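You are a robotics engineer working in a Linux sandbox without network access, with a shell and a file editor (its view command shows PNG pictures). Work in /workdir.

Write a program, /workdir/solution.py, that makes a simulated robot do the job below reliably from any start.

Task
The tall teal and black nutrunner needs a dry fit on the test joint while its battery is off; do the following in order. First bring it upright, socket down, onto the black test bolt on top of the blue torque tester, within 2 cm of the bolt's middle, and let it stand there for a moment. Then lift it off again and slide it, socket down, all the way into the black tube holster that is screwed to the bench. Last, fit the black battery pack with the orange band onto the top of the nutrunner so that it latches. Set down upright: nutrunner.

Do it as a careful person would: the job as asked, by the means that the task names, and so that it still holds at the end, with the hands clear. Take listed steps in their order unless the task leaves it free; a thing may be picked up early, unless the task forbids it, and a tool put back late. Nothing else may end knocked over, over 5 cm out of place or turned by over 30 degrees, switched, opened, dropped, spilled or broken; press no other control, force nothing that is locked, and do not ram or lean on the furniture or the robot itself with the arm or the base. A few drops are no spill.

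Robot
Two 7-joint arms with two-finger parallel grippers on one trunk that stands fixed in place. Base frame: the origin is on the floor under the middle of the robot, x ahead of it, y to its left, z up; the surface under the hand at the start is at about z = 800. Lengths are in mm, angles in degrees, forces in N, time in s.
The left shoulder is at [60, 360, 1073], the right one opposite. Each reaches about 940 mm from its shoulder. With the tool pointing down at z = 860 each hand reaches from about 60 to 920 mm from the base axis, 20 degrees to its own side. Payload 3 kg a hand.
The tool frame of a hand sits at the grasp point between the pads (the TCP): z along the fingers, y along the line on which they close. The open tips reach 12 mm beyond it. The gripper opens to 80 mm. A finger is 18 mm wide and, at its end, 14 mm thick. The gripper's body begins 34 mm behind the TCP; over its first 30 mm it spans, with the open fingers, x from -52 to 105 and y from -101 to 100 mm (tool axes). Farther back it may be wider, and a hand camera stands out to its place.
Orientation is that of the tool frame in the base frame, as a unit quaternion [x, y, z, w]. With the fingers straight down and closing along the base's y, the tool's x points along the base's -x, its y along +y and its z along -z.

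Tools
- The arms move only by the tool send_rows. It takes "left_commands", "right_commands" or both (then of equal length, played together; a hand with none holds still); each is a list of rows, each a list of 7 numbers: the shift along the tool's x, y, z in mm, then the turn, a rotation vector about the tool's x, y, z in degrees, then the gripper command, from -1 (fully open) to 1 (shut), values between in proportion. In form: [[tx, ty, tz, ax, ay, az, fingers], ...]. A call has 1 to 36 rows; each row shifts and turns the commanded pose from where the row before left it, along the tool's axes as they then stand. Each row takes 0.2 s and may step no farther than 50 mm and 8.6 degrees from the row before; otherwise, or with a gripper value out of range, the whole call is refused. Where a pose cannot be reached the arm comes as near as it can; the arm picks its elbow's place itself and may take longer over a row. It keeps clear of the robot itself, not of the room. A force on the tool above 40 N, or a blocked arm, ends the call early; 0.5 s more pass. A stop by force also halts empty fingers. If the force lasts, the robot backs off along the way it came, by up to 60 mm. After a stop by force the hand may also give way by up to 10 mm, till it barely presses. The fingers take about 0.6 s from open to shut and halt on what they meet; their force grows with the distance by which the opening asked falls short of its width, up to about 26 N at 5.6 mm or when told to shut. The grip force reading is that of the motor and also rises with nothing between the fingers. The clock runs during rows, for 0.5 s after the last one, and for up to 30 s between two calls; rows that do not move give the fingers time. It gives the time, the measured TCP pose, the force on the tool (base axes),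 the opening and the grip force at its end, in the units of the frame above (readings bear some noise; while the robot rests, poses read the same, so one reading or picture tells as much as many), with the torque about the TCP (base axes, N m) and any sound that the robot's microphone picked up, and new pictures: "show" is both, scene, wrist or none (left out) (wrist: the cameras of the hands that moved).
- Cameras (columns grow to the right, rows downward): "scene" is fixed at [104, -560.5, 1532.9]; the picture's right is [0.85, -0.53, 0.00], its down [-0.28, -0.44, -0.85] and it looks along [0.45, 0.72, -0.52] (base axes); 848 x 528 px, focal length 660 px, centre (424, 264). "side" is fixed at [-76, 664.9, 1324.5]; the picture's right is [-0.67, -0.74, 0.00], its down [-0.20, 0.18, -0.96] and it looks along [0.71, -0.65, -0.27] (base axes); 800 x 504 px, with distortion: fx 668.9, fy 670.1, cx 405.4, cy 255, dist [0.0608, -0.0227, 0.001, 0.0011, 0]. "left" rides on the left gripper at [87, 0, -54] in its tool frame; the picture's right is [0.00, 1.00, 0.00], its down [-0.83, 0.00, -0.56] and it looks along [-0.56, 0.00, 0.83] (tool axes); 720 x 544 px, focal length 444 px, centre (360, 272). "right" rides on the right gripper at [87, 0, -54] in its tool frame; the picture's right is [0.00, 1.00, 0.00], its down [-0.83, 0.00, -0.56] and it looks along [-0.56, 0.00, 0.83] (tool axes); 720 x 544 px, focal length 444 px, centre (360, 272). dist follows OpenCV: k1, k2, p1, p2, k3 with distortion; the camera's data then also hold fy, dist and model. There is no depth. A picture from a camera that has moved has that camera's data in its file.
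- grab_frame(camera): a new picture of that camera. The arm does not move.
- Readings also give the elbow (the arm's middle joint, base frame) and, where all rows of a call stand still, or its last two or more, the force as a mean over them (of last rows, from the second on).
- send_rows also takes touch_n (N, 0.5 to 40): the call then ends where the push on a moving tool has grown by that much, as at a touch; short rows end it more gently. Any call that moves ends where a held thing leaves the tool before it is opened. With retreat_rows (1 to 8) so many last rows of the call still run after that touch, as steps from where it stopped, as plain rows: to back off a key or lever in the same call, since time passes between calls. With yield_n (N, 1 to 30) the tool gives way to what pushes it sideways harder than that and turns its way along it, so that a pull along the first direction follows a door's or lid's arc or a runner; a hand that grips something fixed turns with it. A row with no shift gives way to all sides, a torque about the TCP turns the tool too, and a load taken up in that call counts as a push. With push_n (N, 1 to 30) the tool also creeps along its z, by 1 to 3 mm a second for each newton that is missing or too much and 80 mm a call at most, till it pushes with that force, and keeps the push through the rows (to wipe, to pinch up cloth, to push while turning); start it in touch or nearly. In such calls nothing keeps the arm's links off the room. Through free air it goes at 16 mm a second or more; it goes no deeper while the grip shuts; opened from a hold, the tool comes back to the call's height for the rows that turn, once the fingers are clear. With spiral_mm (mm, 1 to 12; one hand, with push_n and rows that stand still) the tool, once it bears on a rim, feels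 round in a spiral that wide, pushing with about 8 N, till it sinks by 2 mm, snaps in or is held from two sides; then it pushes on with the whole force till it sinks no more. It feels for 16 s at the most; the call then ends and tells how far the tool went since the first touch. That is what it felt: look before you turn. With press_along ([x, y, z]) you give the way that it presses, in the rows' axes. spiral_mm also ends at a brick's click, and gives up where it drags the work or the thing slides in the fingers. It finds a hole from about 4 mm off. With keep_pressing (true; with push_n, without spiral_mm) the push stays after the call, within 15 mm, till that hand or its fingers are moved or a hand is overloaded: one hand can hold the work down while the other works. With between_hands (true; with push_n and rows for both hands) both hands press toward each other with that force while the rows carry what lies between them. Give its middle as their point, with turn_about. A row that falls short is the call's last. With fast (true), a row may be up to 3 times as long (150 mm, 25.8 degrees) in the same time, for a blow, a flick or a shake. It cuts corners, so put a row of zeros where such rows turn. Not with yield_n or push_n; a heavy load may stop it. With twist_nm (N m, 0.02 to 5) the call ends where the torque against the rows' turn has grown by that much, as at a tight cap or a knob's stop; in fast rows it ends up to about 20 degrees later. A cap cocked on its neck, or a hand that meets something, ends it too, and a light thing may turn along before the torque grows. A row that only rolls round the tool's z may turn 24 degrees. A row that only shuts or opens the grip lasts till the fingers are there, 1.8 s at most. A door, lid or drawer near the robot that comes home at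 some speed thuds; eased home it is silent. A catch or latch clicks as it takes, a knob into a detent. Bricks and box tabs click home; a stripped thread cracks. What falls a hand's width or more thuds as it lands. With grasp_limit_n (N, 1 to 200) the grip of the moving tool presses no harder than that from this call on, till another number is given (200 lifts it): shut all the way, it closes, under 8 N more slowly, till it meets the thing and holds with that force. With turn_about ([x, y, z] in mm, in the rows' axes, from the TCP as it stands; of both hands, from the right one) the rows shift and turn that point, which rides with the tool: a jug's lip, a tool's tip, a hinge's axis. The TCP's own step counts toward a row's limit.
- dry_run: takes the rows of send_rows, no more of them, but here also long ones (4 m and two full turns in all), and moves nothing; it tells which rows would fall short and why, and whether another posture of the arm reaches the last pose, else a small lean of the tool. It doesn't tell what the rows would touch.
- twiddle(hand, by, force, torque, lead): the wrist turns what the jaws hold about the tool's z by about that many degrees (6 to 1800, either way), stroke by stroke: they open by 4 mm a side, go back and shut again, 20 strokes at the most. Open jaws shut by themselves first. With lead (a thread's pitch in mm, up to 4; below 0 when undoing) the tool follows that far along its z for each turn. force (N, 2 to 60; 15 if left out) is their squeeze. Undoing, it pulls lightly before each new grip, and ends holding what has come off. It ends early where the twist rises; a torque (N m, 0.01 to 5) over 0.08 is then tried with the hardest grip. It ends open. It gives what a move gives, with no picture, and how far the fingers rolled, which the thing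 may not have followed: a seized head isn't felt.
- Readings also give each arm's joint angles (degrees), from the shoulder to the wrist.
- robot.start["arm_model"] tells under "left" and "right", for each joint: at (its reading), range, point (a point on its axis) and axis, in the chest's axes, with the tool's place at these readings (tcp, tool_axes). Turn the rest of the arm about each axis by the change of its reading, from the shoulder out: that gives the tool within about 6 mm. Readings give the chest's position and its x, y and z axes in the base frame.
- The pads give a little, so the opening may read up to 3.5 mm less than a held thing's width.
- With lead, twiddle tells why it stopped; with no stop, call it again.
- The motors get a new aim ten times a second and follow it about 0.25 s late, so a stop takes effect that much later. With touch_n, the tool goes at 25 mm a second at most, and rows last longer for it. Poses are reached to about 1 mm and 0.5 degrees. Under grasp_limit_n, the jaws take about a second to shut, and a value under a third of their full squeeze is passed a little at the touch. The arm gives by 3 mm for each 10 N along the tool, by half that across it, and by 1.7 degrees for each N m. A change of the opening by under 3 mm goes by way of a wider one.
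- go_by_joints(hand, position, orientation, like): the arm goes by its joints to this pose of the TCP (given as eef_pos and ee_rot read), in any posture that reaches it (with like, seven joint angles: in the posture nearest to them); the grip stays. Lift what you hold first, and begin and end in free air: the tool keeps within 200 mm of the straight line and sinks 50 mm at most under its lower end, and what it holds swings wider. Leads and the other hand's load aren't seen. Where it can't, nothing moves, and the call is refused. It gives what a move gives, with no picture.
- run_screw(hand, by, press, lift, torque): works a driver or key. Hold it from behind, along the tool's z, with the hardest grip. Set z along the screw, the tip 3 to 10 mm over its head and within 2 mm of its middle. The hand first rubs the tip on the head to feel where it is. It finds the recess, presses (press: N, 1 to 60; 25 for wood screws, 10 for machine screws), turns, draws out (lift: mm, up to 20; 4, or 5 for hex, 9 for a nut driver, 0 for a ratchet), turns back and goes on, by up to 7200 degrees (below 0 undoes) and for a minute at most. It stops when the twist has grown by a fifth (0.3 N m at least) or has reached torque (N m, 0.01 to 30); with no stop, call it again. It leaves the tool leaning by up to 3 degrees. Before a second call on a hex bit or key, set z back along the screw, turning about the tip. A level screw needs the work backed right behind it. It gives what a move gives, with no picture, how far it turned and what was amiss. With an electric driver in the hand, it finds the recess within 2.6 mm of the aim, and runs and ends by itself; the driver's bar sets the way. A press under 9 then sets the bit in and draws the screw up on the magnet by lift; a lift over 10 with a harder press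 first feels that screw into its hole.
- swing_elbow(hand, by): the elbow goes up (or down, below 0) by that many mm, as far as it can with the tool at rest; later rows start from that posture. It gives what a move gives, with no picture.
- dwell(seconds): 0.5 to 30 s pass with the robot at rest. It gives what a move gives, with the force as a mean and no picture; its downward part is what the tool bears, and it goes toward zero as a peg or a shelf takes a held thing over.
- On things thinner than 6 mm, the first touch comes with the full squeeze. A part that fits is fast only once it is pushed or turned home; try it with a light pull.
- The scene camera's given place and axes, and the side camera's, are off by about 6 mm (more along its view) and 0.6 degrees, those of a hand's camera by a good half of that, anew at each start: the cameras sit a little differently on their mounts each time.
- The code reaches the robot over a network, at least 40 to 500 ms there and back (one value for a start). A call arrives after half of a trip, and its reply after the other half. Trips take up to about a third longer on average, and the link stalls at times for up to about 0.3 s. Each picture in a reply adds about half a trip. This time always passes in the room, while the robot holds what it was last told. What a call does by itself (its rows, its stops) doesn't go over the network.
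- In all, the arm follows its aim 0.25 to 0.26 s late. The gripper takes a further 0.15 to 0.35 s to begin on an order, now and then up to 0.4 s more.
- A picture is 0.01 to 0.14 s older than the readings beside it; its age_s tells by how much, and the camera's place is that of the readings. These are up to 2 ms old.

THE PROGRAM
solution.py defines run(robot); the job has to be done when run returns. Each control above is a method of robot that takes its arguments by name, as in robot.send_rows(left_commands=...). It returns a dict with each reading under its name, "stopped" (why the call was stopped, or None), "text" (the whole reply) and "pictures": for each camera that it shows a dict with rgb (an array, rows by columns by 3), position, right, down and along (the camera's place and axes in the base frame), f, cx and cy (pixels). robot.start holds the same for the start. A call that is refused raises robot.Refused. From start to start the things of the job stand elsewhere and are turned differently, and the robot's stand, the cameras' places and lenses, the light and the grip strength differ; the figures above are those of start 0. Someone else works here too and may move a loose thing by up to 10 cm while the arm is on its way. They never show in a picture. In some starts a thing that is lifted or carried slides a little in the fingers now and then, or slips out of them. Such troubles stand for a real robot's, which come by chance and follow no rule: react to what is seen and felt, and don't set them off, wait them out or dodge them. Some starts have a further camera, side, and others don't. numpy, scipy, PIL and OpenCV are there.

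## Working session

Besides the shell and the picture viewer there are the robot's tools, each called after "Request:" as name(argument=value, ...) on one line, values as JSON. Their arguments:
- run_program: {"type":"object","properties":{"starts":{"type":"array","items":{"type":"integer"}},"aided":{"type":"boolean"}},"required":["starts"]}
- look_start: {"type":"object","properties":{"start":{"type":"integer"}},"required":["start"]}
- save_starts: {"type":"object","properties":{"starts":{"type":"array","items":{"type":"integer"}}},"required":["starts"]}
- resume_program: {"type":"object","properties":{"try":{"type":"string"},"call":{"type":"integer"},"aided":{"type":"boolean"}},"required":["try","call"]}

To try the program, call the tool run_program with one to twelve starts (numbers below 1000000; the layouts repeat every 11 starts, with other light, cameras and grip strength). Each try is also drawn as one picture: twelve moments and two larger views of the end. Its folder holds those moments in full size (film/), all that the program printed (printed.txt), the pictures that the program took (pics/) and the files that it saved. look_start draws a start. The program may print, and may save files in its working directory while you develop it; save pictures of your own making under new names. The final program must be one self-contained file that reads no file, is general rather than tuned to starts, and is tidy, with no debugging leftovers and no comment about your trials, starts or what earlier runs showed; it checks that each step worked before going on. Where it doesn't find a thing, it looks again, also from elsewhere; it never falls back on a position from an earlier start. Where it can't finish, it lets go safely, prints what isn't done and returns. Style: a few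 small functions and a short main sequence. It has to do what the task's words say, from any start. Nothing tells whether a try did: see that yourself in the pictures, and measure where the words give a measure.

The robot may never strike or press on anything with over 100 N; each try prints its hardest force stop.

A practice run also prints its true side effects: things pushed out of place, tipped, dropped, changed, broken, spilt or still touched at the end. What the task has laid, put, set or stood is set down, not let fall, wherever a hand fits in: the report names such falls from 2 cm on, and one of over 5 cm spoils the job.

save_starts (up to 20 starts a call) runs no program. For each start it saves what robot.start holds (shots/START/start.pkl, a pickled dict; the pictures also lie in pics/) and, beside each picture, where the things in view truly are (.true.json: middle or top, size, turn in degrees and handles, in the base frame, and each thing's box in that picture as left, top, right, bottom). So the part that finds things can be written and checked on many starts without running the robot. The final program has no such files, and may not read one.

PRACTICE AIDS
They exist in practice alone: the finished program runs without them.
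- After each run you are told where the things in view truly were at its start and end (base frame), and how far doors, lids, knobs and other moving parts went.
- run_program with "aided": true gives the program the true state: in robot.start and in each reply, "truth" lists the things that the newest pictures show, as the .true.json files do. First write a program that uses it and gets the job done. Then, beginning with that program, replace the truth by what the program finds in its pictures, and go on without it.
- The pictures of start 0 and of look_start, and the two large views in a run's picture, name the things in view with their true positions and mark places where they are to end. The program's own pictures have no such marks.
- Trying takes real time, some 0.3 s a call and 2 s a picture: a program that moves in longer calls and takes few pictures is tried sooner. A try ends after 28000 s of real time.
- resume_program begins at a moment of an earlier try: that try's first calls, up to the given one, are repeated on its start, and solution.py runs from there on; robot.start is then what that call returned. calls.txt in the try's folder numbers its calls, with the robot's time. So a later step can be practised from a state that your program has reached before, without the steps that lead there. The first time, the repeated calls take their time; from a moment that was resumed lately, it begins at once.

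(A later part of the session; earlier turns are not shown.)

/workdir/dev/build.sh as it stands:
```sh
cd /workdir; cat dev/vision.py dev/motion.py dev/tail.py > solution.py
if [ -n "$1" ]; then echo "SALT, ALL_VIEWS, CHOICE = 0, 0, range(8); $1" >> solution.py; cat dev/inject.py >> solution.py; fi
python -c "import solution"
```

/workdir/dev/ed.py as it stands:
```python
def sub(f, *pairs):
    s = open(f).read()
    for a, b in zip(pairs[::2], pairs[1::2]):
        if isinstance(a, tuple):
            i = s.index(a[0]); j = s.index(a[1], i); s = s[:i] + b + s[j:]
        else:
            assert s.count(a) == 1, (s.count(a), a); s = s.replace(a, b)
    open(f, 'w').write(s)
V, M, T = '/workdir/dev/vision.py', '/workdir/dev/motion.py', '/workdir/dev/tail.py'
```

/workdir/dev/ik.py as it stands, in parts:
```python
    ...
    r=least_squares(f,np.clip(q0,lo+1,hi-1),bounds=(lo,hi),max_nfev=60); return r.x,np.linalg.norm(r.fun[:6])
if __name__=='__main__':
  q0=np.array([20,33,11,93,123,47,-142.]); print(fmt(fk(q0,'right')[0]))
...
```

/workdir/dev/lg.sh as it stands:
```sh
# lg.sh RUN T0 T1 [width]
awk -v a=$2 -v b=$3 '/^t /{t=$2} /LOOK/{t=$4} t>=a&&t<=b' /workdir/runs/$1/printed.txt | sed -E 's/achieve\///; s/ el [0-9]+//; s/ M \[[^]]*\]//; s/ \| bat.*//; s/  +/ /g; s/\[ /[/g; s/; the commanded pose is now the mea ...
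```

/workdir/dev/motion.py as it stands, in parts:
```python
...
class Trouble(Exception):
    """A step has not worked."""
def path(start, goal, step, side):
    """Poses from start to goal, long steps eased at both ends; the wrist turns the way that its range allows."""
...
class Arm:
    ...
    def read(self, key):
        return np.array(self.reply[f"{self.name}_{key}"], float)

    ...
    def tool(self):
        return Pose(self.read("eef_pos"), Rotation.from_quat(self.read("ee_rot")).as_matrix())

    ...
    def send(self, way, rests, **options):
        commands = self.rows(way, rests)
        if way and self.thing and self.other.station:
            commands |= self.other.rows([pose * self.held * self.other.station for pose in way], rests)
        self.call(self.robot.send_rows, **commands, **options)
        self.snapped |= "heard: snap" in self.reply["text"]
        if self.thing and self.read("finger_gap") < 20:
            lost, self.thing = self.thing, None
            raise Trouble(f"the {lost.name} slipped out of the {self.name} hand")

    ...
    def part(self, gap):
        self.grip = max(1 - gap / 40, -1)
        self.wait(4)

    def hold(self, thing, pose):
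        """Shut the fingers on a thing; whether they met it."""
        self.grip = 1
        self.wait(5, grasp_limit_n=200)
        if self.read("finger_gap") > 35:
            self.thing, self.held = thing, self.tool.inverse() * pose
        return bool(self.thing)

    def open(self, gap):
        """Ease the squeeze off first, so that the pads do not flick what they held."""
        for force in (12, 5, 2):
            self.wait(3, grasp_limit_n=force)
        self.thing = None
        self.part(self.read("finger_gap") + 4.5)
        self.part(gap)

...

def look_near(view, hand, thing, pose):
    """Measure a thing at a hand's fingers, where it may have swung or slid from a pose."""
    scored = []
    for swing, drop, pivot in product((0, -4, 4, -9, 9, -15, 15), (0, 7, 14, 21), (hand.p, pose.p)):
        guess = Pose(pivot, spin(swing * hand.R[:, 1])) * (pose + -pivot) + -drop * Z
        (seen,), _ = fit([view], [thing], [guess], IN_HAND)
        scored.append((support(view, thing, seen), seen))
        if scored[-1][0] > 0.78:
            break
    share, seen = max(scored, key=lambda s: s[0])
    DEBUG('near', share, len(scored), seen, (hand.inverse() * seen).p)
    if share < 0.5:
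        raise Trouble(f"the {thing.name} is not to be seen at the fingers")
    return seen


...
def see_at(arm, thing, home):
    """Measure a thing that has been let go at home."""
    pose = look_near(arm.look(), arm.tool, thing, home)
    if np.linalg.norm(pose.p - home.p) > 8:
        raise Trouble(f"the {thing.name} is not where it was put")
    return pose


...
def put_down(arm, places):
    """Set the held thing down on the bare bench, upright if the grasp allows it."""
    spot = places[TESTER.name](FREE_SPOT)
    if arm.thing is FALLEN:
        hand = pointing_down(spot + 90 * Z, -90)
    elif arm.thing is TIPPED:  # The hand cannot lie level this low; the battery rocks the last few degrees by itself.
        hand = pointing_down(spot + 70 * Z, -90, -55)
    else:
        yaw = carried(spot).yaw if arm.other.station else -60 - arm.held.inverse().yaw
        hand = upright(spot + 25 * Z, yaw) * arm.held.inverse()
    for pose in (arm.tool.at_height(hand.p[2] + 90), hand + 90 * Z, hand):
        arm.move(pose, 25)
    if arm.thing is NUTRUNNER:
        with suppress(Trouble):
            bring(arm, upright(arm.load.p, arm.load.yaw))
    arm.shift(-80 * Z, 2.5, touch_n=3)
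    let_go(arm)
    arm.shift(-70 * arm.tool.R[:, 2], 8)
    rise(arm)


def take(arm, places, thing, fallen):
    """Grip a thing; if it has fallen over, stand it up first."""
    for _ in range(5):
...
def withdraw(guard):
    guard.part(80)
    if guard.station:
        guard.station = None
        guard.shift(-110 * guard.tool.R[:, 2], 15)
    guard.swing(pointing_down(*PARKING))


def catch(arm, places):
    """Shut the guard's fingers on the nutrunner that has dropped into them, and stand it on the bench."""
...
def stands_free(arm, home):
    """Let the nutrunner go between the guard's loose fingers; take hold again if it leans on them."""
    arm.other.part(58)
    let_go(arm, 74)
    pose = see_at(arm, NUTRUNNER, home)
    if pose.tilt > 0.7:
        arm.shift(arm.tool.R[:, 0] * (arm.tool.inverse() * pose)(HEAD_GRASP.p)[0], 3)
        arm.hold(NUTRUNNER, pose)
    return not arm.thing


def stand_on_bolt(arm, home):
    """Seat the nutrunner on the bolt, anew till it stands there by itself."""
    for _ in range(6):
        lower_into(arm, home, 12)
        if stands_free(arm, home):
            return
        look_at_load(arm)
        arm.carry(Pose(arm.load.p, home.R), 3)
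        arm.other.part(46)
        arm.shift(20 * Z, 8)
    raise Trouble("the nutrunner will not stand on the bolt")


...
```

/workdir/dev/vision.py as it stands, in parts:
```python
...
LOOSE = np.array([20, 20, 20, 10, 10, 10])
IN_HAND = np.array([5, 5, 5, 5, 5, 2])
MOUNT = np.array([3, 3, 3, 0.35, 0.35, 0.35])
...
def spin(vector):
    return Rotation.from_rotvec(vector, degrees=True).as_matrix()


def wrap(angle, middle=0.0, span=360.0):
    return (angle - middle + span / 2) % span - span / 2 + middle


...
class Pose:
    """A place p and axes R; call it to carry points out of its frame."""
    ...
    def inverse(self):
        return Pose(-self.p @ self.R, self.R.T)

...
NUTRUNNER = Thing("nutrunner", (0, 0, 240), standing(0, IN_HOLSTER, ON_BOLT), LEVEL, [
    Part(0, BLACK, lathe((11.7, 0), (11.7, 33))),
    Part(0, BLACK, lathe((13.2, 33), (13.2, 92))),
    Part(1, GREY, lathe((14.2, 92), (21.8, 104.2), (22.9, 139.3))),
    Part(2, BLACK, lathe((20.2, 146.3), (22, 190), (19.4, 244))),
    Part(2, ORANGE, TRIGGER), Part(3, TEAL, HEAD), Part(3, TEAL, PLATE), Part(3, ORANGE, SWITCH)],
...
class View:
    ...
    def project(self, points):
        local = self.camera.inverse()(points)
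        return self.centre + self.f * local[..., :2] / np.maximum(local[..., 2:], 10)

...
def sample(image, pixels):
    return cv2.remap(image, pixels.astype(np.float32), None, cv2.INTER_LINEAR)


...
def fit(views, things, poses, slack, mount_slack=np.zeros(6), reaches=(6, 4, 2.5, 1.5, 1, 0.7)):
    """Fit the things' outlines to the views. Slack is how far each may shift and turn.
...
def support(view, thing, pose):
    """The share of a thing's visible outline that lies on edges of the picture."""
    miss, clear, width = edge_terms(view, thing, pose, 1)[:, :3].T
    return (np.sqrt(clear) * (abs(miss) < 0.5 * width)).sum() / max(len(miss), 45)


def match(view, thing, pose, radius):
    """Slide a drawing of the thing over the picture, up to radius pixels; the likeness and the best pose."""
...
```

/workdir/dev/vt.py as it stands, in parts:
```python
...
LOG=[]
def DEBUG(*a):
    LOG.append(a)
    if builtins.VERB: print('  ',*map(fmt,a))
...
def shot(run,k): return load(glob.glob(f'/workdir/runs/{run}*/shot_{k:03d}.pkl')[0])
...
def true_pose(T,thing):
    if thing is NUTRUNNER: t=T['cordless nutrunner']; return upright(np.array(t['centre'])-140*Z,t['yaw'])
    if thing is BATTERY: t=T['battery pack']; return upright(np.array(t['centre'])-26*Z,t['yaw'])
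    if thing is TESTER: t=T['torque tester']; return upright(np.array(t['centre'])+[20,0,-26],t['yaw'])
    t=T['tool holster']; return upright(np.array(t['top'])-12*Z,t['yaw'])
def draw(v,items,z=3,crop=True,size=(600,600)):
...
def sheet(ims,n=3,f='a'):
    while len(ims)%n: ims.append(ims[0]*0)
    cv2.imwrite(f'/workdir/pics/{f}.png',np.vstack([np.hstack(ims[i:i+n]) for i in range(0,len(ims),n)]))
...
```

```bash
cd /workdir; sh dev/lg.sh 039_start6 66 130 420; echo; sh dev/lg.sh 039_start15 66 160 260
```

```text
t 68.9 dry_fit/take_hold/reach_for/move [488.9 -26.2 1062.8] yaw 140 F [-0.2 0.1 0.2] gap 79.8 0.1 
t 71.1 dry_fit/take/reach_for/hold/wait [489.1 -26. 1062.9] yaw 140 F [0.1 -0.1 -0. ] gap 62.4 21.2 
t 77.9 post_guard/carry/move [491. -26.9 1063. ] yaw -27 F [-0.5 0.3 0.4] gap 62.0 20.7 
 LOOK 6 t 78.9 dry_fit/post_guard/look_at_load | cor [490.0, -26.0, 940.0] -27.0 0
 near 0.92 1 [488. -25.9 802.1] yaw -26.8 tilt 0.6 [29.2 -0.9 259.3]
t 81.3 dry_fit/post_guard [440. -124.6 1012.4] yaw 63 F [-0.2 0.1 -0.3] gap 80.0 0.2 [36 -12 -22 164 126 69 -161]
t 83.9 dry_fit/post_guard/move [464.5 -76.2 991.9] yaw 63 F [0. 0.2 -0.1] gap 80.0 0.1 [40 -2 -19 157 135 72 -162]
t 87.3 dry_fit/post_guard/move [489.6 -25.5 992.2] yaw 63 F [-0.2 0.3 0.1] gap 80.0 0.1 [42 4 -15 149 141 69 -162]
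t 89.3 post_guard/part/wait [489.7 -25.5 992.3] yaw 64 F [-0.1 0. 0.1] gap 46.2 0.0 [42 4 -15 149 141 70 -162]
t 92.1 dry_fit/rise/move [491.2 -27.1 1169.9] yaw -27 F [-0.5 -0.1 -8.1] gap 65.5 21.1 | other F [1.1 0.1 -0.1] gap 46.2 [42 -12 -13 148 137 54 -154]
t 94.8 bring/carry/move [608.2 3.2 1169.8] yaw -31 F [0.8 0.9 -2.5] gap 55.4 0.0 STOP ['stopped in row 9 (left hand): the held thing left the tool'] | other F [1.7 0.3 -4.4] gap 47.8 [40 8 -13 127 137 53 -149]
Trouble: the left hand did not get where it was sent.
t 97.4 clear_hand/put_down/move [605.3 1.4 1178.6] yaw -31 F [-0.2 0.2 -0. ] gap 0.0 16.5 | other F [0.2 -0.4 -8. ] gap 47.9 [40 5 -13 126 137 51 -149]
t 99.4 withdraw/part/wait [605.8 3.4 1112.8] yaw 59 F [0.1 -0.4 -2.3] gap 80.0 0.1 ['heard: thud'] [40 5 -13 127 137 51 -149]
t 102.8 withdraw/shift/move [549.7 -91.2 1112.2] yaw 59 F [0.4 0.2 -0. ] gap 80.0 0.0 [35 -10 -16 144 129 56 -149]
t 105.6 clear_hand/withdraw [560.5 -479.2 1129.7] yaw 15 F [-0.2 0.4 -0.1] gap 80.0 0.0 [0 -21 -22 150 129 49 -150]
t 108.0 clear_hand/part/wait [605.2 1.5 1178.7] yaw -31 F [-0. 0.1 -0.1] gap 79.3 0.0 
t 110.6 clear_hand/rise/move [605.2 1.5 1178.7] yaw -31 F [-0.1 0.1 0. ] gap 79.3 0.0 
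t 114.2 dry_fit/find/lookouts/move [418.9 137.7 1390.8] yaw 0 F [-0.5 0.1 -0.1] gap 79.3 0.2 
 LOOK 7 t 115.2 take/find/lookouts | cor [540.0, 29.0, 843.0] 34.0 77
 fit nutrunner 0.78 0.78 [430.6 108.4 816.6] yaw -28.9 tilt 78.8

t 69.3 post_guard/carry/move [398.2 297.5 1060.8] yaw -2 F [0.4 0.1 0.4] gap 62.4 20.1 
 LOOK 6 t 70.0 dry_fit/post_guard/look_at_load | cor [399.0, 297.0, 940.0] -3.0 0
 near 0.90 1 [398.9 297.2 800.9] yaw -2.4 tilt 0.1 [27.7 -0.8 258.4]
t 72.7 dry_fit/post_guard [394.4 186.8 1011. ] yaw 88 F [0.5 0.2 0.6] gap 79.9 0.1 [33 15 17 130 135 60 -159]
t 75.8 dry_fit/post_guard/move [395.4 243.1 990.8] yaw 87 F [0.1 0. 0. ] gap 79.9 0.0 [39 24 16 120 138 57 -162]
t 79.0 dry_fit/post_guard/move [398.7 297.4 991.1] yaw 87 F [0.2 0.3 -0.2] gap 79.9 0.1 [42 30 16 109 139 51 -162]
t 80.8 post_guard/part/wait [398.7 297.3 991. ] yaw 87 F [-0. 0.3 -0. ] gap 46.0 0.0 [42 30 16 109 139 51 -162]
t 83.3 dry_fit/rise/move [397.5 298.8 1168.7] yaw -2 F [-0.1 0. -8.5] gap 62.4 20.8 | other F [-0.4 -0.1 0.2] gap 46.0 [42 20 18 108 136 43 -151]
t 87.9 bring/carry/move [701.3 121.6 1161.1] yaw -28 F [-0.9 0. -8.1] gap 62.4 20.7 | other F [0.6 -0.4 -0.7] gap 46.0 [29 30 6 93 134 42 -145]
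 LOOK 7 t 88.7 dry_fit/bring/look_at_load | cor [702.0, 121.0, 1040.0] -28.0 0
 near 0.88 1 [701.4 122. 901. ] yaw -27.7 tilt 0.2 [27.6 -0.6 258.8]
t 91.2 bring/carry/move [697.1 125.3 1161.8] yaw -28 F [0.2 -0.2 -8.4] gap 62.4 20.9 | other F [-0.3 0.5 -0.4] gap 46.3 [29 30 6 93 134 42 -146]
t 93.5 dry_fit/stand_on_bolt/bring/carry/move [699.1 123.8 1128.7] yaw -28 F [-0.1 0.3 -8.7] gap 62.4 20.3 | other F [-0.1 0.3 0.1] gap 46.3 [29 33 5 94 136 44 -149]
 LOOK 8 t 94.3 dry_fit/lower_into/bring/look_at_load | cor [701.0, 123.0, 1008.0] -28.0 0
 near 0.87 1 [700.2 122.7 868.3] yaw -28.0 tilt 0.2 [27.9 -0.9 258.8]
t 96.8 dry_fit/stand_on_bolt/bring/carry/move [698.9 125.1 1128.5] yaw -28 F [0.2 -0.3 -8.3] gap 62.4 21.0 | other F [-0.9 -0.1 0.1] gap 46.3 [28 32 5 94 136 44 -148]
t 99.6 dry_fit/lower_into/shift/move [698.3 125.2 1115.8] yaw -28 F [-0.1 -1. -7.6] gap 62.4 20.2 STOP ['stopped in row 12 (left hand): touch'] | other F [0.5 -1.2 -0.3] gap 46.3 [28 34 5 94 137 45 -150]
 probe [-0.7 0.5 -0.4]
t 101.2 dry_fit/stands_free/part/wait [700.8 124.3 1043.6] yaw 62 F [-0.1 -0. 0.1] gap 57.9 0.1 [28 34 5 94 137 45 -150]
t 102.5 dry_fit/stand_on_bolt/let_go/force/wait [698.3 125.1 1116. ] yaw -28 F [-0.2 -0.4 -8.6] gap 62.4 20.8 | other F [0.6 0.4 -0.3] gap 57.9 [28 34 5 94 137 45 -150]
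t 103.7 dry_fit/stand_on_bolt/let_go/shift/move [698.9 125.8 1115.7] yaw -28 F [-0.3 -0.8 -4.4] gap 62.4 20.3 | other F [-0.3 0. 1.5] gap 57.9 [28 34 5 94 137 45 -150]
t 105.1 dry_fit/stand_on_bolt/let_go/force/wait [698.9 125.7 1115.7] yaw -28 F [-0.3 -0.9 -3.3] gap 62.4 20.6 | other F [0.1 -0.1 -0.5] gap 57.9 [28 34 5 94 137 45 -150]
t 106.2 dry_fit/stand_on_bolt/let_go/shift/move [698.9 125.7 1115.7] yaw -28 F [-0.2 -0.8 -2.8] gap 62.4 20.3 | other F [0.5 -0.7 -0.2] gap 57.9 [29 34 5 94 136 45 -150]
t 107.6 dry_fit/stand_on_bolt/let_go/force/wait [698.9 125.7 1115.7] yaw -28 F [-0.3 -1. -2.9] gap 62.4 20.7 | other F [0.2 -1.1 -0.5] gap 57.9 [29 34 5 94 136 45 -150]
t 108.8 dry_fit/stand_on_bolt/let_go/shift/move [698.8 125.4 1115.7] yaw -28 F [-0.2 -0.7 -0.8] gap 62.4 20.5 | other F [0.4 0.3 -0.6] gap 57.9 [29 34 5 94 136 44 -149]
t 110.1 dry_fit/stand_on_bolt/let_go/force/wait [698.8 125.5 1115.7] yaw -28 F [-0.2 -0.8 -0. ] gap 62.4 20.2 | other F [0.2 0.4 0.8] gap 57.9 [29 34 5 94 136 44 -149]
t 111.3 dry_fit/stand_on_bolt/let_go/open/wait [698. 125.9 1115.7] yaw -28 F [-0.4 -0.8 -0. ] gap 62.4 12.4 | other F [0.2 0.4 -0.2] gap 57.9 [29 34 5 94 136 44 -149]
t 112.5 dry_fit/stand_on_bolt/let_go/open/wait [698.1 125.6 1115.7] yaw -28 F [-0.2 -0.7 0.1] gap 62.4 4.7 | other F [0.4 0.1 -0.5] gap 57.9 [29 34 5 94 136 44 -149]
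t 113.6 dry_fit/stand_on_bolt/let_go/open/wait [698.4 125.8 1115.7] yaw -28 F [0.1 -0.2 -0.1] gap 62.4 2.0 | other F [-0.4 0.2 -0.1] gap 57.9 [29 34 5 94 136 44 -149]
t 115.8 dry_fit/stand_on_bolt/stands_free/open/part/wait [698.3 125.7 1115.5] yaw -28 F [-0.1 -0.3 -0.1] gap 67.1 0.1 | other F [0.7 -0.3 -0.5] gap 57.9 [29 34 5 94 136 44 -149]
t 117.6 dry_fit/stand_on_bolt/stands_free/open/part/wait [698.3 125.8 1115.6] yaw -28 F [0.2 0.1 -0.1] gap 73.9 0.0 | other F [-0.1 0.2 -0.6] gap 57.9 [29 34 5 94 136 44 -149]
 LOOK 9 t 118.3 stand_on_bolt/stands_free/see_at | cor [707.0, 125.0, 995.0] -22.0 3
 near 0.59 56 [674.9 118. 851.1] yaw -27.7 tilt 11.1 [46.6 -18.7 260.8]
Trouble: the nutrunner is not where it was put.
t 122.4 catch/hold/wait [699.6 125.7 1045.2] yaw 62 F [0. -0.3 1.9] gap 39.6 21.4 [29 34 5 94 136 44 -149]
t 124.7 catch/shift/move [697.1 122.7 1130. ] yaw -28 F [-3.5 -3. -19.7] gap 73.2 0.1 
t 127.4 catch/part/wait [696.9 121.6 1126.2] yaw -28 F [-0.3 -0.5 -2.1] gap 79.7 0.1 
t 130.0 catch/put_down/move [700.4 125.9 1147.4] yaw 62 F [-0. 0.2 -8.4] gap 39.6 21.2 | other F [0. -0.3 0.4] gap 79.7 [29 26 6 91 130 37 -139]
t 133.2 catch/put_down/move [513.3 143.8 1143.7] yaw 73 F [0.1 -0. -8.9] gap 39.6 20.9 | other F [-0.7 0.4 -0.4] gap 79.7 [32 6 11 121 135 45 -146]
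t 135.7 catch/put_down/move [515.5 143.2 1054.3] yaw 73 F [-0.1 -0.3 -8.3] gap 39.6 20.7 | other F [0.5 0.2 -0.5] gap 79.7 [32 14 10 123 139 53 -156]
t 138.1 clear_hand/catch/bring/carry/move [514.2 144.1 1054.2] yaw 73 F [-0.3 -0.1 -8.3] gap 39.6 21.1 | other F [0.6 -0.6 0.3] gap 79.7 [32 14 10 123 140 54 -156]
 LOOK 10 t 138.9 clear_hand/put_down/bring/look_at_load | cor [516.0, 151.0, 1002.0] -8.0 5
 near 0.28 56 [536.9 180.7 809.1] yaw -15.8 tilt 12.0 [245.1 -10.1 41. ]
t 147.2 clear_hand/put_down/shift/move [514. 144.9 992.3] yaw 73 F [0.7 0.1 -5.3] gap 39.6 20.7 STOP ['stopped in row 28 (right hand): touch'] | other F [1. -0.2 -0.5] gap 79.7 [31 22 10 123 141 59 -162]
t 148.6 clear_hand/catch/let_go/force/wait [514. 144.9 992.4] yaw 73 F [0.6 0.6 -5.4] gap 39.6 21.4 | other F [-1. 0.1 0.4] gap 79.7 [31 22 10 123 141 59 -162]
t 149.8 clear_hand/catch/let_go/shift/move [514. 144.9 992.4] yaw 73 F [0.6 -0.1 -5.7] gap 39.6 20.9 | other F [0. 0. 0.2] gap 79.7 [31 22 10 123 141 59 -162]
t 151.2 clear_hand/catch/let_go/force/wait [514. 144.9 992.4] yaw 73 F [0.4 0. -5.6] gap 39.6 21.5 | other F [-0.1 0.4 -0.1] gap 79.7 [31 22 10 123 141 59 -162]
t 152.3 clear_hand/catch/let_go/shift/move [514.1 145. 992.4] yaw 73 F [0.2 -0.1 -4.1] gap 39.6 21.5 | other F [-0.2 -0.2 0.5] gap 79.7 [31 22 10 123 141 59 -162]
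t 153.7 clear_hand/catch/let_go/force/wait [514. 145. 992.4] yaw 73 F [0.2 -0.1 -1.2] gap 39.6 20.8 | other F [0. 0. -0.8] gap 79.7 [31 22 10 123 141 59 -162]
t 154.9 clear_hand/catch/let_go/open/wait [514. 144.9 992.3] yaw 73 F [-0.2 -0.3 -0.3] gap 39.6 11.9 | other F [-0.1 0.3 0.5] gap 79.7 [31 22 10 123 141 59 -162]
t 156.0 clear_hand/catch/let_go/open/wait [514. 144.9 992.3] yaw 73 F [0. -0. 0.] gap 39.6 4.1 | other F [0.6 -0.5 -0.2] gap 79.7 [31 22 10 123 141 59 -162]
t 157.2 clear_hand/catch/let_go/open/wait [514. 144.9 992.3] yaw 73 F [-0.2 0.1 -0. ] gap 39.6 2.4 | other F [0.9 0.1 0.2] gap 79.7 [31 22 10 123 141 59 -162]
t 159.9 clear_hand/catch/put_down/open/part/wait [514. 144.9 992.4] yaw 73 F [-0. -0.3 -0.1] gap 44.1 0.1 | other F [0.4 0.1 -0.8] gap 79.7 [31 22 10 123 141 59 -162]
```

```bash
cd /workdir; cat dev/vt.py; cat dev/shots.py; python dev/shots.py 039_start15 8 9 10 11
```

```text
import sys,pickle,glob,time,json,builtins
sys.path.insert(0,'/workdir/dev')
import numpy as np
np.set_printoptions(precision=2,suppress=True,linewidth=180)
def fmt(a):
    if hasattr(a,'tilt'): return f'{a.p} yaw {wrap(a.yaw):.1f} tilt {a.tilt:.1f}'
    if isinstance(a,(float,np.floating)): return f'{a:.2f}'
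    return str(a)
LOG=[]
def DEBUG(*a):
    LOG.append(a)
    if builtins.VERB: print('  ',*map(fmt,a))
builtins.DEBUG=DEBUG; builtins.VERB=True
exec(open('/workdir/dev/vision.py').read()+open('/workdir/dev/motion.py').read())
def shot(run,k): return load(glob.glob(f'/workdir/runs/{run}*/shot_{k:03d}.pkl')[0])
def load(f,mount=None):
    p=pickle.load(open(f,'rb'))
    if p['rgb'].ndim==1: p['rgb']=cv2.imdecode(p['rgb'],1)
    tool=Pose(p['tcp'],Rotation.from_quat(p['quat']).as_matrix())
    mount=mount or Pose(*p.get('mount',()))
    v=View(p,mount,tool); [v.hide(tool((FINGER+Y*float(p.get('gap',80))/2)*(1,s,1))) for s in (-1,1)]; v.clear=np.unpackbits(p['clear']).reshape(544,720) if 'clear' in p else v.clear; v.raw=p['rgb']; v.tool=tool; v.T={t['name']:t for t in p.get('truth') or []}; v.file=f; v.where=p.get('where'); v.held=Pose(*p['held']) if p.get('held') else None
    return v
def true_pose(T,thing):
    if thing is NUTRUNNER: t=T['cordless nutrunner']; return upright(np.array(t['centre'])-140*Z,t['yaw'])
    if thing is BATTERY: t=T['battery pack']; return upright(np.array(t['centre'])-26*Z,t['yaw'])
    if thing is TESTER: t=T['torque tester']; return upright(np.array(t['centre'])+[20,0,-26],t['yaw'])
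    t=T['tool holster']; return upright(np.array(t['top'])-12*Z,t['yaw'])
def draw(v,items,z=3,crop=True,size=(600,600)):
    im=cv2.resize((255*(v.raw[:,:,::-1]/255.)**.65).astype(np.uint8),None,fx=z,fy=z,interpolation=cv2.INTER_CUBIC); A=[]
    for th,po in items:
        P,n=outline(v,th,po)
        if not len(P): continue
        m,c,w=edges(v,P,n,1); q=(v.project(P)+.5)*z-.5; A.append(q)
        for a,mm,cc,ww in zip(q,m,c,w): cv2.circle(im,tuple(np.round(a).astype(int)),2,(0,255,0) if abs(mm)<.5*ww and cc>.2 else (0,0,255),-1)
    if crop and A:
        A=np.vstack(A); c=(A.min(0)+A.max(0))/2; h=np.ptp(A,axis=0).max()+40
        s=size[0]/h; return cv2.warpAffine(im,np.array([[s,0,size[0]/2-s*c[0]],[0,s,size[1]/2-s*c[1]]]),size,flags=cv2.INTER_AREA)
    return cv2.resize(im,size,interpolation=cv2.INTER_AREA)
def sheet(ims,n=3,f='a'):
    while len(ims)%n: ims.append(ims[0]*0)
    cv2.imwrite(f'/workdir/pics/{f}.png',np.vstack([np.hstack(ims[i:i+n]) for i in range(0,len(ims),n)]))
def mv(m): return np.r_[m.p,Rotation.from_matrix(m.R).as_rotvec(degrees=True)]
exec(open('/workdir/dev/vt.py').read())
r=sys.argv[1]; ims=[draw(shot(r,int(k)),[],crop=False,size=(480,363)) for k in sys.argv[2:]]
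sheet(ims,min(3,len(ims)))
```

View /workdir/pics/a.png

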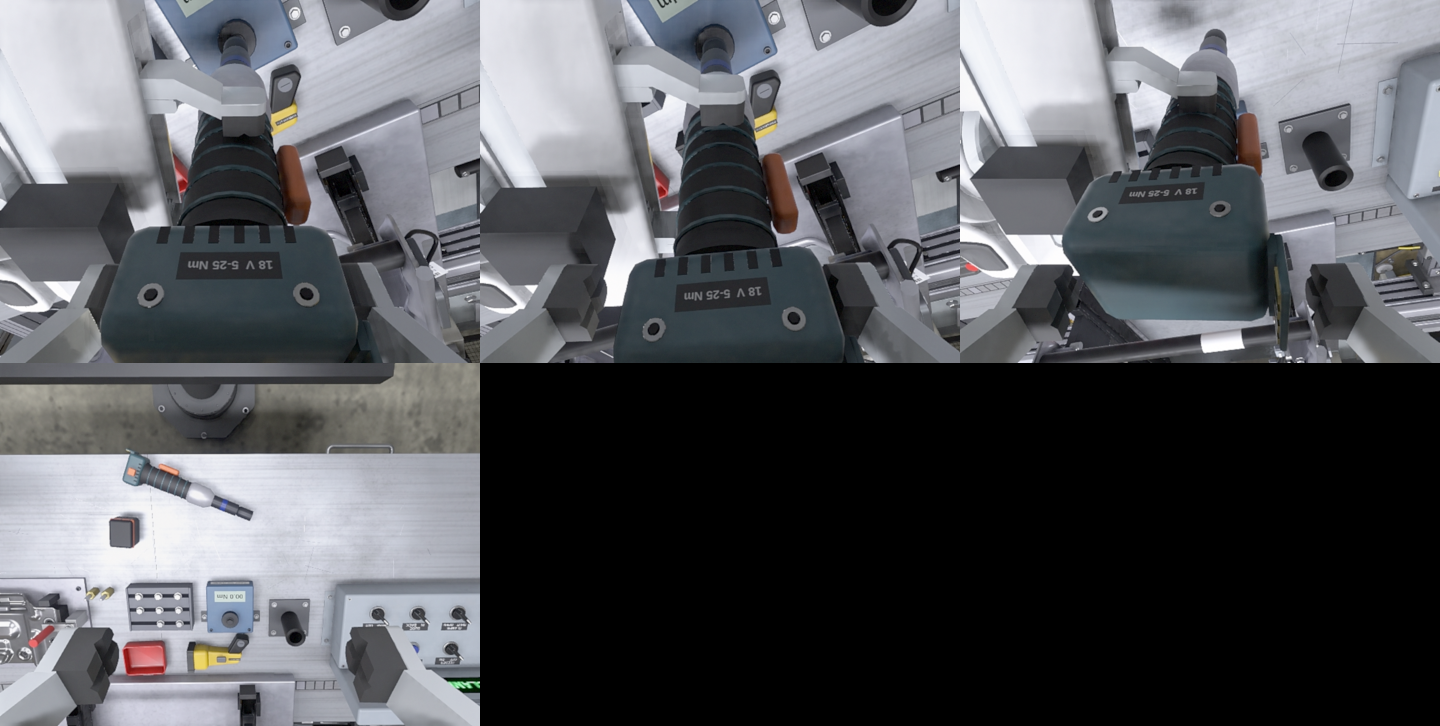

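```bash
cd /workdir; cat > dev/near.py <<'E'
exec(open('/workdir/dev/vt.py').read())
builtins.VERB=False
def about(pose,pivot,vec): return Pose(pivot, spin(vec)) * (pose + -pivot)
def near2(view, hand, thing, pose, N=400, K=25, slack=np.array([5,5,5,5,5,5]), reaches=(6, 4, 2.5, 1.5, 1, 0.7)):
    def tryfit(g):
        (seen,), _ = fit([view], [thing], [g], slack, reaches=reaches); return support(view, thing, seen), seen
    best = tryfit(pose); n=1
    if best[0] > .75: return best+(n,)
    rng = np.random.default_rng(0)
    G=[about(pose, hand.p, rng.normal(0, 7)*hand.R[:,1]+rng.normal(0,(2,2,10)))+rng.normal((0,0,-6),(4,4,8)) for k in range(N)]
    G.sort(key=lambda g:-match(view,thing,g,0)[0])
    for g in G[:K]:
        best=max(best,tryfit(g),key=lambda s:s[0]); n+=1
        if best[0]>.75: break
    return best+(n,)
def near3(view, hand, thing, pose, K=60, slack=np.array([5,5,5,5,5,5])):
    def tryfit(g):
        (seen,), _ = fit([view], [thing], [g], slack); return support(view, thing, seen), seen
    best = tryfit(pose); n=1
    rng = np.random.default_rng(0)
    for k in range(K):
        if best[0]>.75: break
        g=about(pose, hand.p, rng.normal(0, 7)*hand.R[:,1]+rng.normal(0,(2,2,10)))+rng.normal((0,0,-6),(4,4,8))
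        best=max(best,tryfit(g),key=lambda s:s[0]); n+=1
    return best+(n,)
if __name__=='__main__':
  F=[f for r in ('038_start3','039_start15','039_start8','039_start9','039_start6') for f in sorted(glob.glob(f'/workdir/runs/{r}/shot_*.pkl'))]
  V=[v for v in map(load,F) if ('look_at_load' in v.where or 'stands_free' in v.where) and 'battery' not in v.where and 'cordless nutrunner' in v.T and v.T['cordless nutrunner']['tilt']<10 and 'take' not in v.where]
  V=[v for i,v in enumerate(V) if i%4==0 or 'catch' in v.where or 'stands_free' in v.where]
  rng=np.random.default_rng(1)
  for v in V:
    tp=true_pose(v.T,NUTRUNNER); t=v.T['cordless nutrunner']
    g=about(tp,tp(250*Z),rng.normal(0,6)*v.tool.R[:,1]+rng.normal(0,(2,2,10)))+rng.normal((0,0,6),(4,4,6))
    out=[]
    for fn in (near2,near3):
        t0=time.time(); s,p,n=fn(v,Pose(g(250*Z),v.tool.R),NUTRUNNER,g)
        out.append(f'{s:.2f} n{n:2d} e{np.linalg.norm(p(140*Z)-t["centre"]):4.1f} y{wrap(p.yaw-t["yaw"]):4.0f} t{p.tilt:4.1f}/{t["tilt"]} {time.time()-t0:.1f}s')
    print(v.file[14:-4].replace('shot_',''),v.where.split('/')[2][:10],' | '.join(out))
E
python dev/near.py
```

```text
038_start3/006 post_guard 0.91 n 1 e 0.4 y  -0 t 0.6/1 0.0s | 0.91 n 1 e 0.4 y  -0 t 0.6/1 0.0s
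038_start3/007 catch 0.79 n12 e 0.8 y  -0 t 1.1/1 1.2s | 0.79 n 6 e 0.8 y  -0 t 1.1/1 0.2s
038_start3/008 catch 0.85 n 1 e 0.5 y   1 t 0.3/0 0.0s | 0.85 n 1 e 0.5 y   1 t 0.3/0 0.0s
038_start3/013 bring 0.70 n26 e 3.1 y  -0 t 2.1/0 2.1s | 0.46 n61 e 5.4 y -31 t 1.9/0 2.0s
038_start3/017 stand_on_b 0.83 n13 e 0.4 y   0 t 0.1/0 1.8s | 0.82 n48 e 0.4 y   0 t 0.1/0 1.8s
038_start3/019 stand_on_b 0.81 n 1 e 0.9 y   0 t 0.1/0 0.0s | 0.81 n 1 e 0.9 y   0 t 0.1/0 0.0s
038_start3/024 look_at_lo 0.83 n10 e 1.0 y   0 t 0.2/0 1.6s | 0.83 n28 e 1.0 y   0 t 0.2/0 0.9s
039_start15/006 post_guard 0.88 n 1 e 1.0 y   1 t 0.1/0 0.0s | 0.88 n 1 e 1.0 y   1 t 0.1/0 0.0s
039_start15/009 stand_on_b 0.80 n11 e 0.7 y   2 t 2.4/3 1.6s | 0.84 n58 e 1.0 y   1 t 2.9/3 2.1s
039_start15/010 catch 0.79 n 9 e 1.3 y  -1 t 4.9/5 1.4s | 0.74 n61 e 1.2 y  -0 t 4.9/5 2.5s
039_start8/009 stand_on_b 0.89 n13 e 3.6 y   1 t 0.3/0 1.6s | 0.88 n43 e 3.4 y   0 t 0.3/0 1.4s
039_start8/010 stand_on_b 0.75 n 4 e 3.8 y   1 t 2.0/0 1.2s | 0.76 n15 e 4.3 y   1 t 1.8/0 0.5s
039_start8/016 bring 0.86 n20 e 2.4 y   0 t 0.1/0 1.8s | 0.87 n57 e 2.3 y   0 t 0.1/0 1.9s
039_start9/007 bring 0.85 n16 e 0.8 y   1 t 0.6/1 1.8s | 0.85 n 6 e 0.8 y   1 t 0.6/1 0.2s
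039_start9/010 stand_on_b 0.66 n26 e 3.1 y   5 t 2.3/0 2.1s | 0.75 n38 e 1.2 y   2 t 0.3/0 1.2s
039_start9/014 post_guard 0.88 n 4 e 1.0 y   0 t 0.3/0 1.4s | 0.89 n47 e 1.0 y   0 t 0.3/0 1.9s
039_start9/018 slide_home 0.79 n 1 e 0.9 y   0 t 0.3/1 0.0s | 0.79 n 1 e 0.9 y   0 t 0.3/1 0.0s
```

```bash
cd /workdir; cat > dev/near.py <<'E'
exec(open('/workdir/dev/vt.py').read())
builtins.VERB=False
def about(pose,pivot,vec): return Pose(pivot, spin(vec)) * (pose + -pivot)
def near4(view, hand, thing, pose, K=150, slack=np.array([5,5,5,5,5,5]), pre=1):
    rng = np.random.default_rng(0); share,best=0,pose
    for k in range(K):
        start=best if k%2 else pose; G=[]
        for _ in range(pre if k else 1):
            s=rng.uniform(0.2,1.4)*(k>0)
            G.append(about(start, hand.p, s*(rng.normal(0, 7)*hand.R[:,1]+rng.normal(0,(2,2,10))))+s*rng.normal((0,0,-4),(4,4,8)))
        g=max(G,key=lambda g:match(view,thing,g,0)[0]) if len(G)>1 else G[0]
        (seen,), _ = fit([view], [thing], [g], slack)
        share,best=max((share,best),(support(view,thing,seen),seen),key=lambda s:s[0])
        if share>.85-.002*k: break
    return share,best,k+1
if __name__=='__main__':
  F=[f for r in ('038_start3','039_start15','039_start8','039_start9','039_start6') for f in sorted(glob.glob(f'/workdir/runs/{r}/shot_*.pkl'))]
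  V=[v for v in map(load,F) if ('look_at_load' in v.where or 'stands_free' in v.where) and 'battery' not in v.where and 'cordless nutrunner' in v.T and v.T['cordless nutrunner']['tilt']<10 and 'take' not in v.where]
  V=[v for i,v in enumerate(V) if i%4==0 or 'catch' in v.where or 'stands_free' in v.where]
  rng=np.random.default_rng(1)
  for v in V:
    tp=true_pose(v.T,NUTRUNNER); t=v.T['cordless nutrunner']
    g=about(tp,tp(250*Z),rng.normal(0,6)*v.tool.R[:,1]+rng.normal(0,(2,2,10)))+rng.normal((0,0,6),(4,4,6))
    out=[]
    for pre in (1,8):
        t0=time.time(); s,p,n=near4(v,Pose(g(250*Z),v.tool.R),NUTRUNNER,g,pre=pre)
        out.append(f'{s:.2f} n{n:2d} e{(p(140*Z)-t["centre"]).round().astype(int)} y{wrap(p.yaw-t["yaw"]):3.0f} t{p.tilt:4.1f}/{t["tilt"]} {time.time()-t0:.1f}s')
    print(v.file[14:-4].replace('shot_',''),v.where.split('/')[2][:10],' | '.join(out))
E
python dev/near.py; grep -h "cal " runs/039_start8/printed.txt
```

```text
038_start3/006 post_guard 0.91 n 1 e[0 0 0] y -0 t 0.6/1 0.0s | 0.91 n 1 e[0 0 0] y -0 t 0.6/1 0.0s
038_start3/007 catch 0.79 n34 e[0 0 1] y -0 t 1.1/1 1.1s | 0.79 n30 e[0 0 1] y -0 t 1.1/1 1.6s
038_start3/008 catch 0.85 n 2 e[ 0 -1  0] y  1 t 0.3/0 0.1s | 0.85 n 2 e[ 0 -1  0] y  1 t 0.3/0 0.1s
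038_start3/013 bring 0.70 n75 e[3 0 1] y  1 t 2.1/0 2.3s | 0.85 n38 e[0 0 0] y -0 t 0.3/0 2.1s
038_start3/017 stand_on_b 0.69 n82 e[ 2 -1  1] y  1 t 2.0/0 2.5s | 0.71 n69 e[ 4 -4 13] y -3 t 8.8/0 4.0s
038_start3/019 stand_on_b 0.81 n23 e[-1  0  0] y  0 t 0.1/0 0.7s | 0.81 n23 e[-1  0  0] y  0 t 0.1/0 1.3s
038_start3/024 look_at_lo 0.83 n34 e[0 1 1] y  0 t 0.2/0 1.1s | 0.83 n13 e[0 1 1] y  0 t 0.2/0 0.7s
039_start15/006 post_guard 0.88 n 1 e[0 0 1] y  1 t 0.1/0 0.0s | 0.88 n 1 e[0 0 1] y  1 t 0.1/0 0.0s
039_start15/009 stand_on_b 0.85 n 4 e[-1  0  1] y  0 t 2.9/3 0.1s | 0.84 n15 e[-1  0  1] y  1 t 2.9/3 0.8s
039_start15/010 catch 0.74 n55 e[0 1 1] y -1 t 4.9/5 2.3s | 0.77 n46 e[0 1 1] y -1 t 4.9/5 2.9s
039_start8/009 stand_on_b 0.89 n58 e[ 1  0 -3] y  0 t 0.3/0 1.8s | 0.88 n 3 e[ 1  0 -3] y  0 t 0.3/0 0.2s
039_start8/010 stand_on_b 0.87 n18 e[ 0  0 -2] y -0 t 0.1/0 0.6s | 0.85 n18 e[ 0  0 -3] y -0 t 0.1/0 1.0s
039_start8/016 bring 0.85 n41 e[ 0  1 -2] y  0 t 0.1/0 1.4s | 0.86 n 5 e[ 0  1 -2] y  0 t 0.1/0 0.3s
039_start9/007 bring 0.85 n 3 e[-1  0  0] y  1 t 0.6/1 0.1s | 0.85 n 2 e[-1  0  0] y  1 t 0.6/1 0.1s
039_start9/010 stand_on_b 0.84 n34 e[-1  1  0] y  0 t 0.3/0 1.2s | 0.84 n 8 e[-1  1  0] y  0 t 0.3/0 0.5s
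039_start9/014 post_guard 0.88 n 4 e[0 1 0] y  0 t 0.3/0 0.2s | 0.89 n 2 e[-1  1  0] y  0 t 0.3/0 0.1s
039_start9/018 slide_home 0.79 n30 e[-1  0  0] y  0 t 0.3/1 1.3s | 0.80 n27 e[-1  0  0] y  1 t 0.4/1 1.9s
      cal torque tester [700.2  75.8 798.3] yaw -90.0 tilt 0.0 [96. 91. 99. 88.]
      cal holster [720.1 220.5 799.1] yaw -0.0 tilt 0.0 [100.  99.  99. 100.]
```

```bash
cd /workdir; cat > /tmp/k.py <<'E'
exec(open('/workdir/dev/near.py').read().split("if __name__")[0])
v=shot('038_start3',17); s,p,n=near4(v,v.tool,NUTRUNNER,v.tool*v.held)
v2=shot('039_start15',6); s,p2,n=near4(v2,v2.tool,NUTRUNNER,v2.tool*v2.held)
sheet([draw(v,[(NUTRUNNER,p)],size=(700,700)),draw(v2,[(NUTRUNNER,p2)],size=(700,700))],2)
# orthographic picture of the head's -x face
y,z=np.meshgrid(np.arange(-35,35,.1),np.arange(285,235,-.1))
im=sample(v2.raw,v2.project(p2(np.dstack([0*y-24.8,y,z]))))
cv2.imwrite('/workdir/pics/b.png',(255*(im[:,:,::-1]/255.)**.6).astype(np.uint8))
E
python /tmp/k.py
```

```text
(no output)
```

View /workdir/pics/a.png

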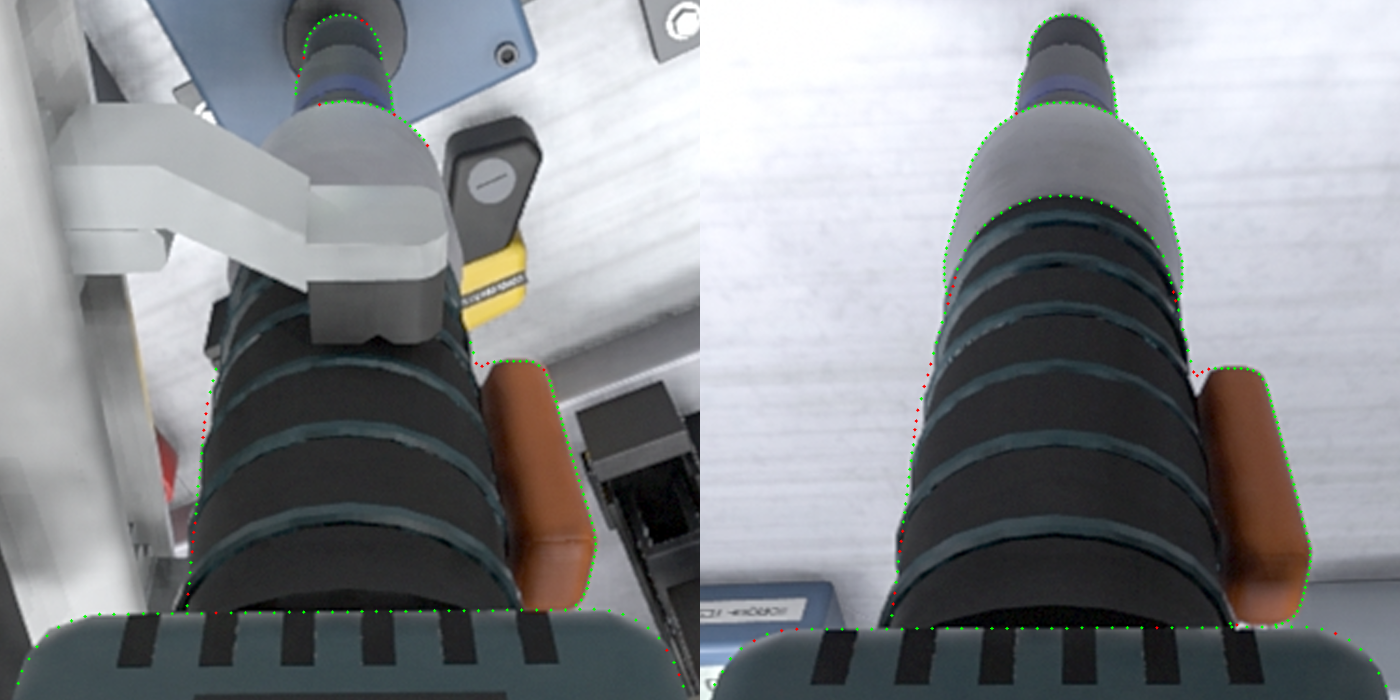

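View /workdir/pics/b.png

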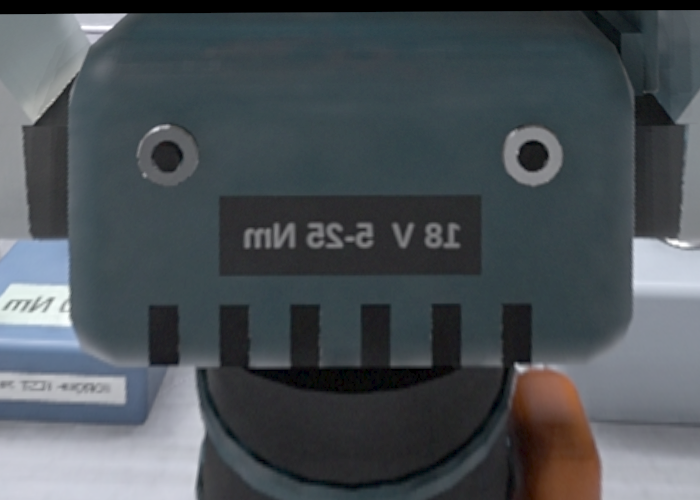

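```bash
cd /workdir; cat > /tmp/e.py <<'E'
import sys; sys.path.insert(0,'/workdir/dev')
from ed import *
sub(V, 'IN_HAND = np.array([5, 5, 5, 5, 5, 2])', 'IN_HAND = np.array([5, 5, 5, 5, 5, 4])')
sub(M, ('def look_near', "    if share < 0.5:"), '''def look_near(view, hand, thing, pose):
    """Measure a thing at a hand's fingers, where it may have swung or slid from a pose."""
    chance, share, seen = np.random.default_rng(0), 0, pose
    for k in range(150):
        stray = 1.5 * chance.random() ** 2 * (k > 0) * chance.normal(0, (4, 4, 9, 2, 2, 10, 7))
        change = Pose(hand.p + stray[:3], spin(stray[3:6] + stray[6] * hand.R[:, 1]))
        (tried,), _ = fit([view], [thing], [change * ((seen if k % 2 else pose) + -hand.p)], IN_HAND)
        share, seen = max((share, seen), (support(view, thing, tried), tried), key=lambda s: s[0])
        if share > 0.8 - k / 1500:
            break
    DEBUG('near', share, k + 1, seen, (hand.inverse() * seen).p)
''',
'if self.thing and self.read("finger_gap") < 20:', 'if self.thing and (self.read("finger_gap") < 20 or "left the tool" in self.reply["text"]):',
('''    pose = see_at(arm, NUTRUNNER, home)
    if pose.tilt > 0.7:''', 'def stand_on_bolt'), '''    with suppress(Trouble):
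        if see_at(arm, NUTRUNNER, home).tilt < 0.7:
            return True
    arm.other.part(46)
    if not arm.hold(NUTRUNNER, home):
        raise Trouble("the nutrunner has tipped out of the hand")
    return False


''',
('''    with suppress(Trouble):
        if arm.thing:
            put_down(arm, places)
        elif''', '''    with suppress(Trouble):
        arm.part(80)'''), '''    for _ in range(2):
        with suppress(Trouble):
            if arm.thing:
                put_down(arm, places)
                withdraw(arm.other)
        with suppress(Trouble):
            if arm.other.station and not arm.thing:
                catch(arm, places)
        with suppress(Trouble):
            if arm.other.station:
                withdraw(arm.other)
''')
E
python /tmp/e.py && sh dev/build.sh; cat > dev/near.py <<'E'
exec(open('/workdir/dev/vt.py').read())
builtins.VERB=False
def about(pose,pivot,vec): return Pose(pivot, spin(vec)) * (pose + -pivot)
if __name__=='__main__':
  F=[f for r in ('038_start3','039_start15','039_start8','039_start9','039_start6') for f in sorted(glob.glob(f'/workdir/runs/{r}/shot_*.pkl'))]
  V=[v for v in map(load,F) if ('look_at_load' in v.where or 'stands_free' in v.where) and 'battery' not in v.where and 'cordless nutrunner' in v.T and v.T['cordless nutrunner']['tilt']<10 and 'take' not in v.where]
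  rng=np.random.default_rng(1); N=[]
  for v in V:
    tp=true_pose(v.T,NUTRUNNER); t=v.T['cordless nutrunner']
    g=about(tp,tp(250*Z),rng.normal(0,6)*v.tool.R[:,1]+rng.normal(0,(2,2,10)))+rng.normal((0,0,6),(4,4,6))
    try: look_near(v,Pose(g(250*Z),v.tool.R),NUTRUNNER,g)
    except Trouble: pass
    _,s,n,p,_=LOG[-1]; N.append(n)
    if abs(p.tilt-t['tilt'])>.9 or s<.75: print(v.file[14:-4],f'{s:.2f} n{n:2d} e{(p(140*Z)-t["centre"]).round().astype(int)} y{wrap(p.yaw-t["yaw"]):3.0f} t{p.tilt:4.1f}/{t["tilt"]}')
  print(len(V),np.mean(N))
E
python dev/near.py
```

```text
038_start3/shot_019 0.73 n109 e[ 2 -1  2] y  1 t 2.0/0
039_start15/shot_007 0.76 n62 e[ 5 -1 11] y-87 t 4.4/0
039_start15/shot_008 0.78 n31 e[ 2 -1  2] y  1 t 2.1/0
039_start15/shot_010 0.74 n87 e[0 1 1] y -1 t 4.9/5
039_start8/shot_010 0.79 n13 e[ 4 -1 -2] y  1 t 1.9/0
039_start8/shot_015 0.54 n150 e[ 6 -2 12] y 38 t 4.5/0
039_start8/shot_016 0.65 n150 e[2 0 3] y-45 t 1.4/0
039_start9/shot_009 0.63 n150 e[ 17 -12  -8] y  2 t 4.3/0
039_start9/shot_010 0.72 n129 e[2 0 0] y  3 t 1.2/0
039_start9/shot_017 0.38 n150 e[-38   7  17] y 10 t22.5/0
42 41.76190476190476
```

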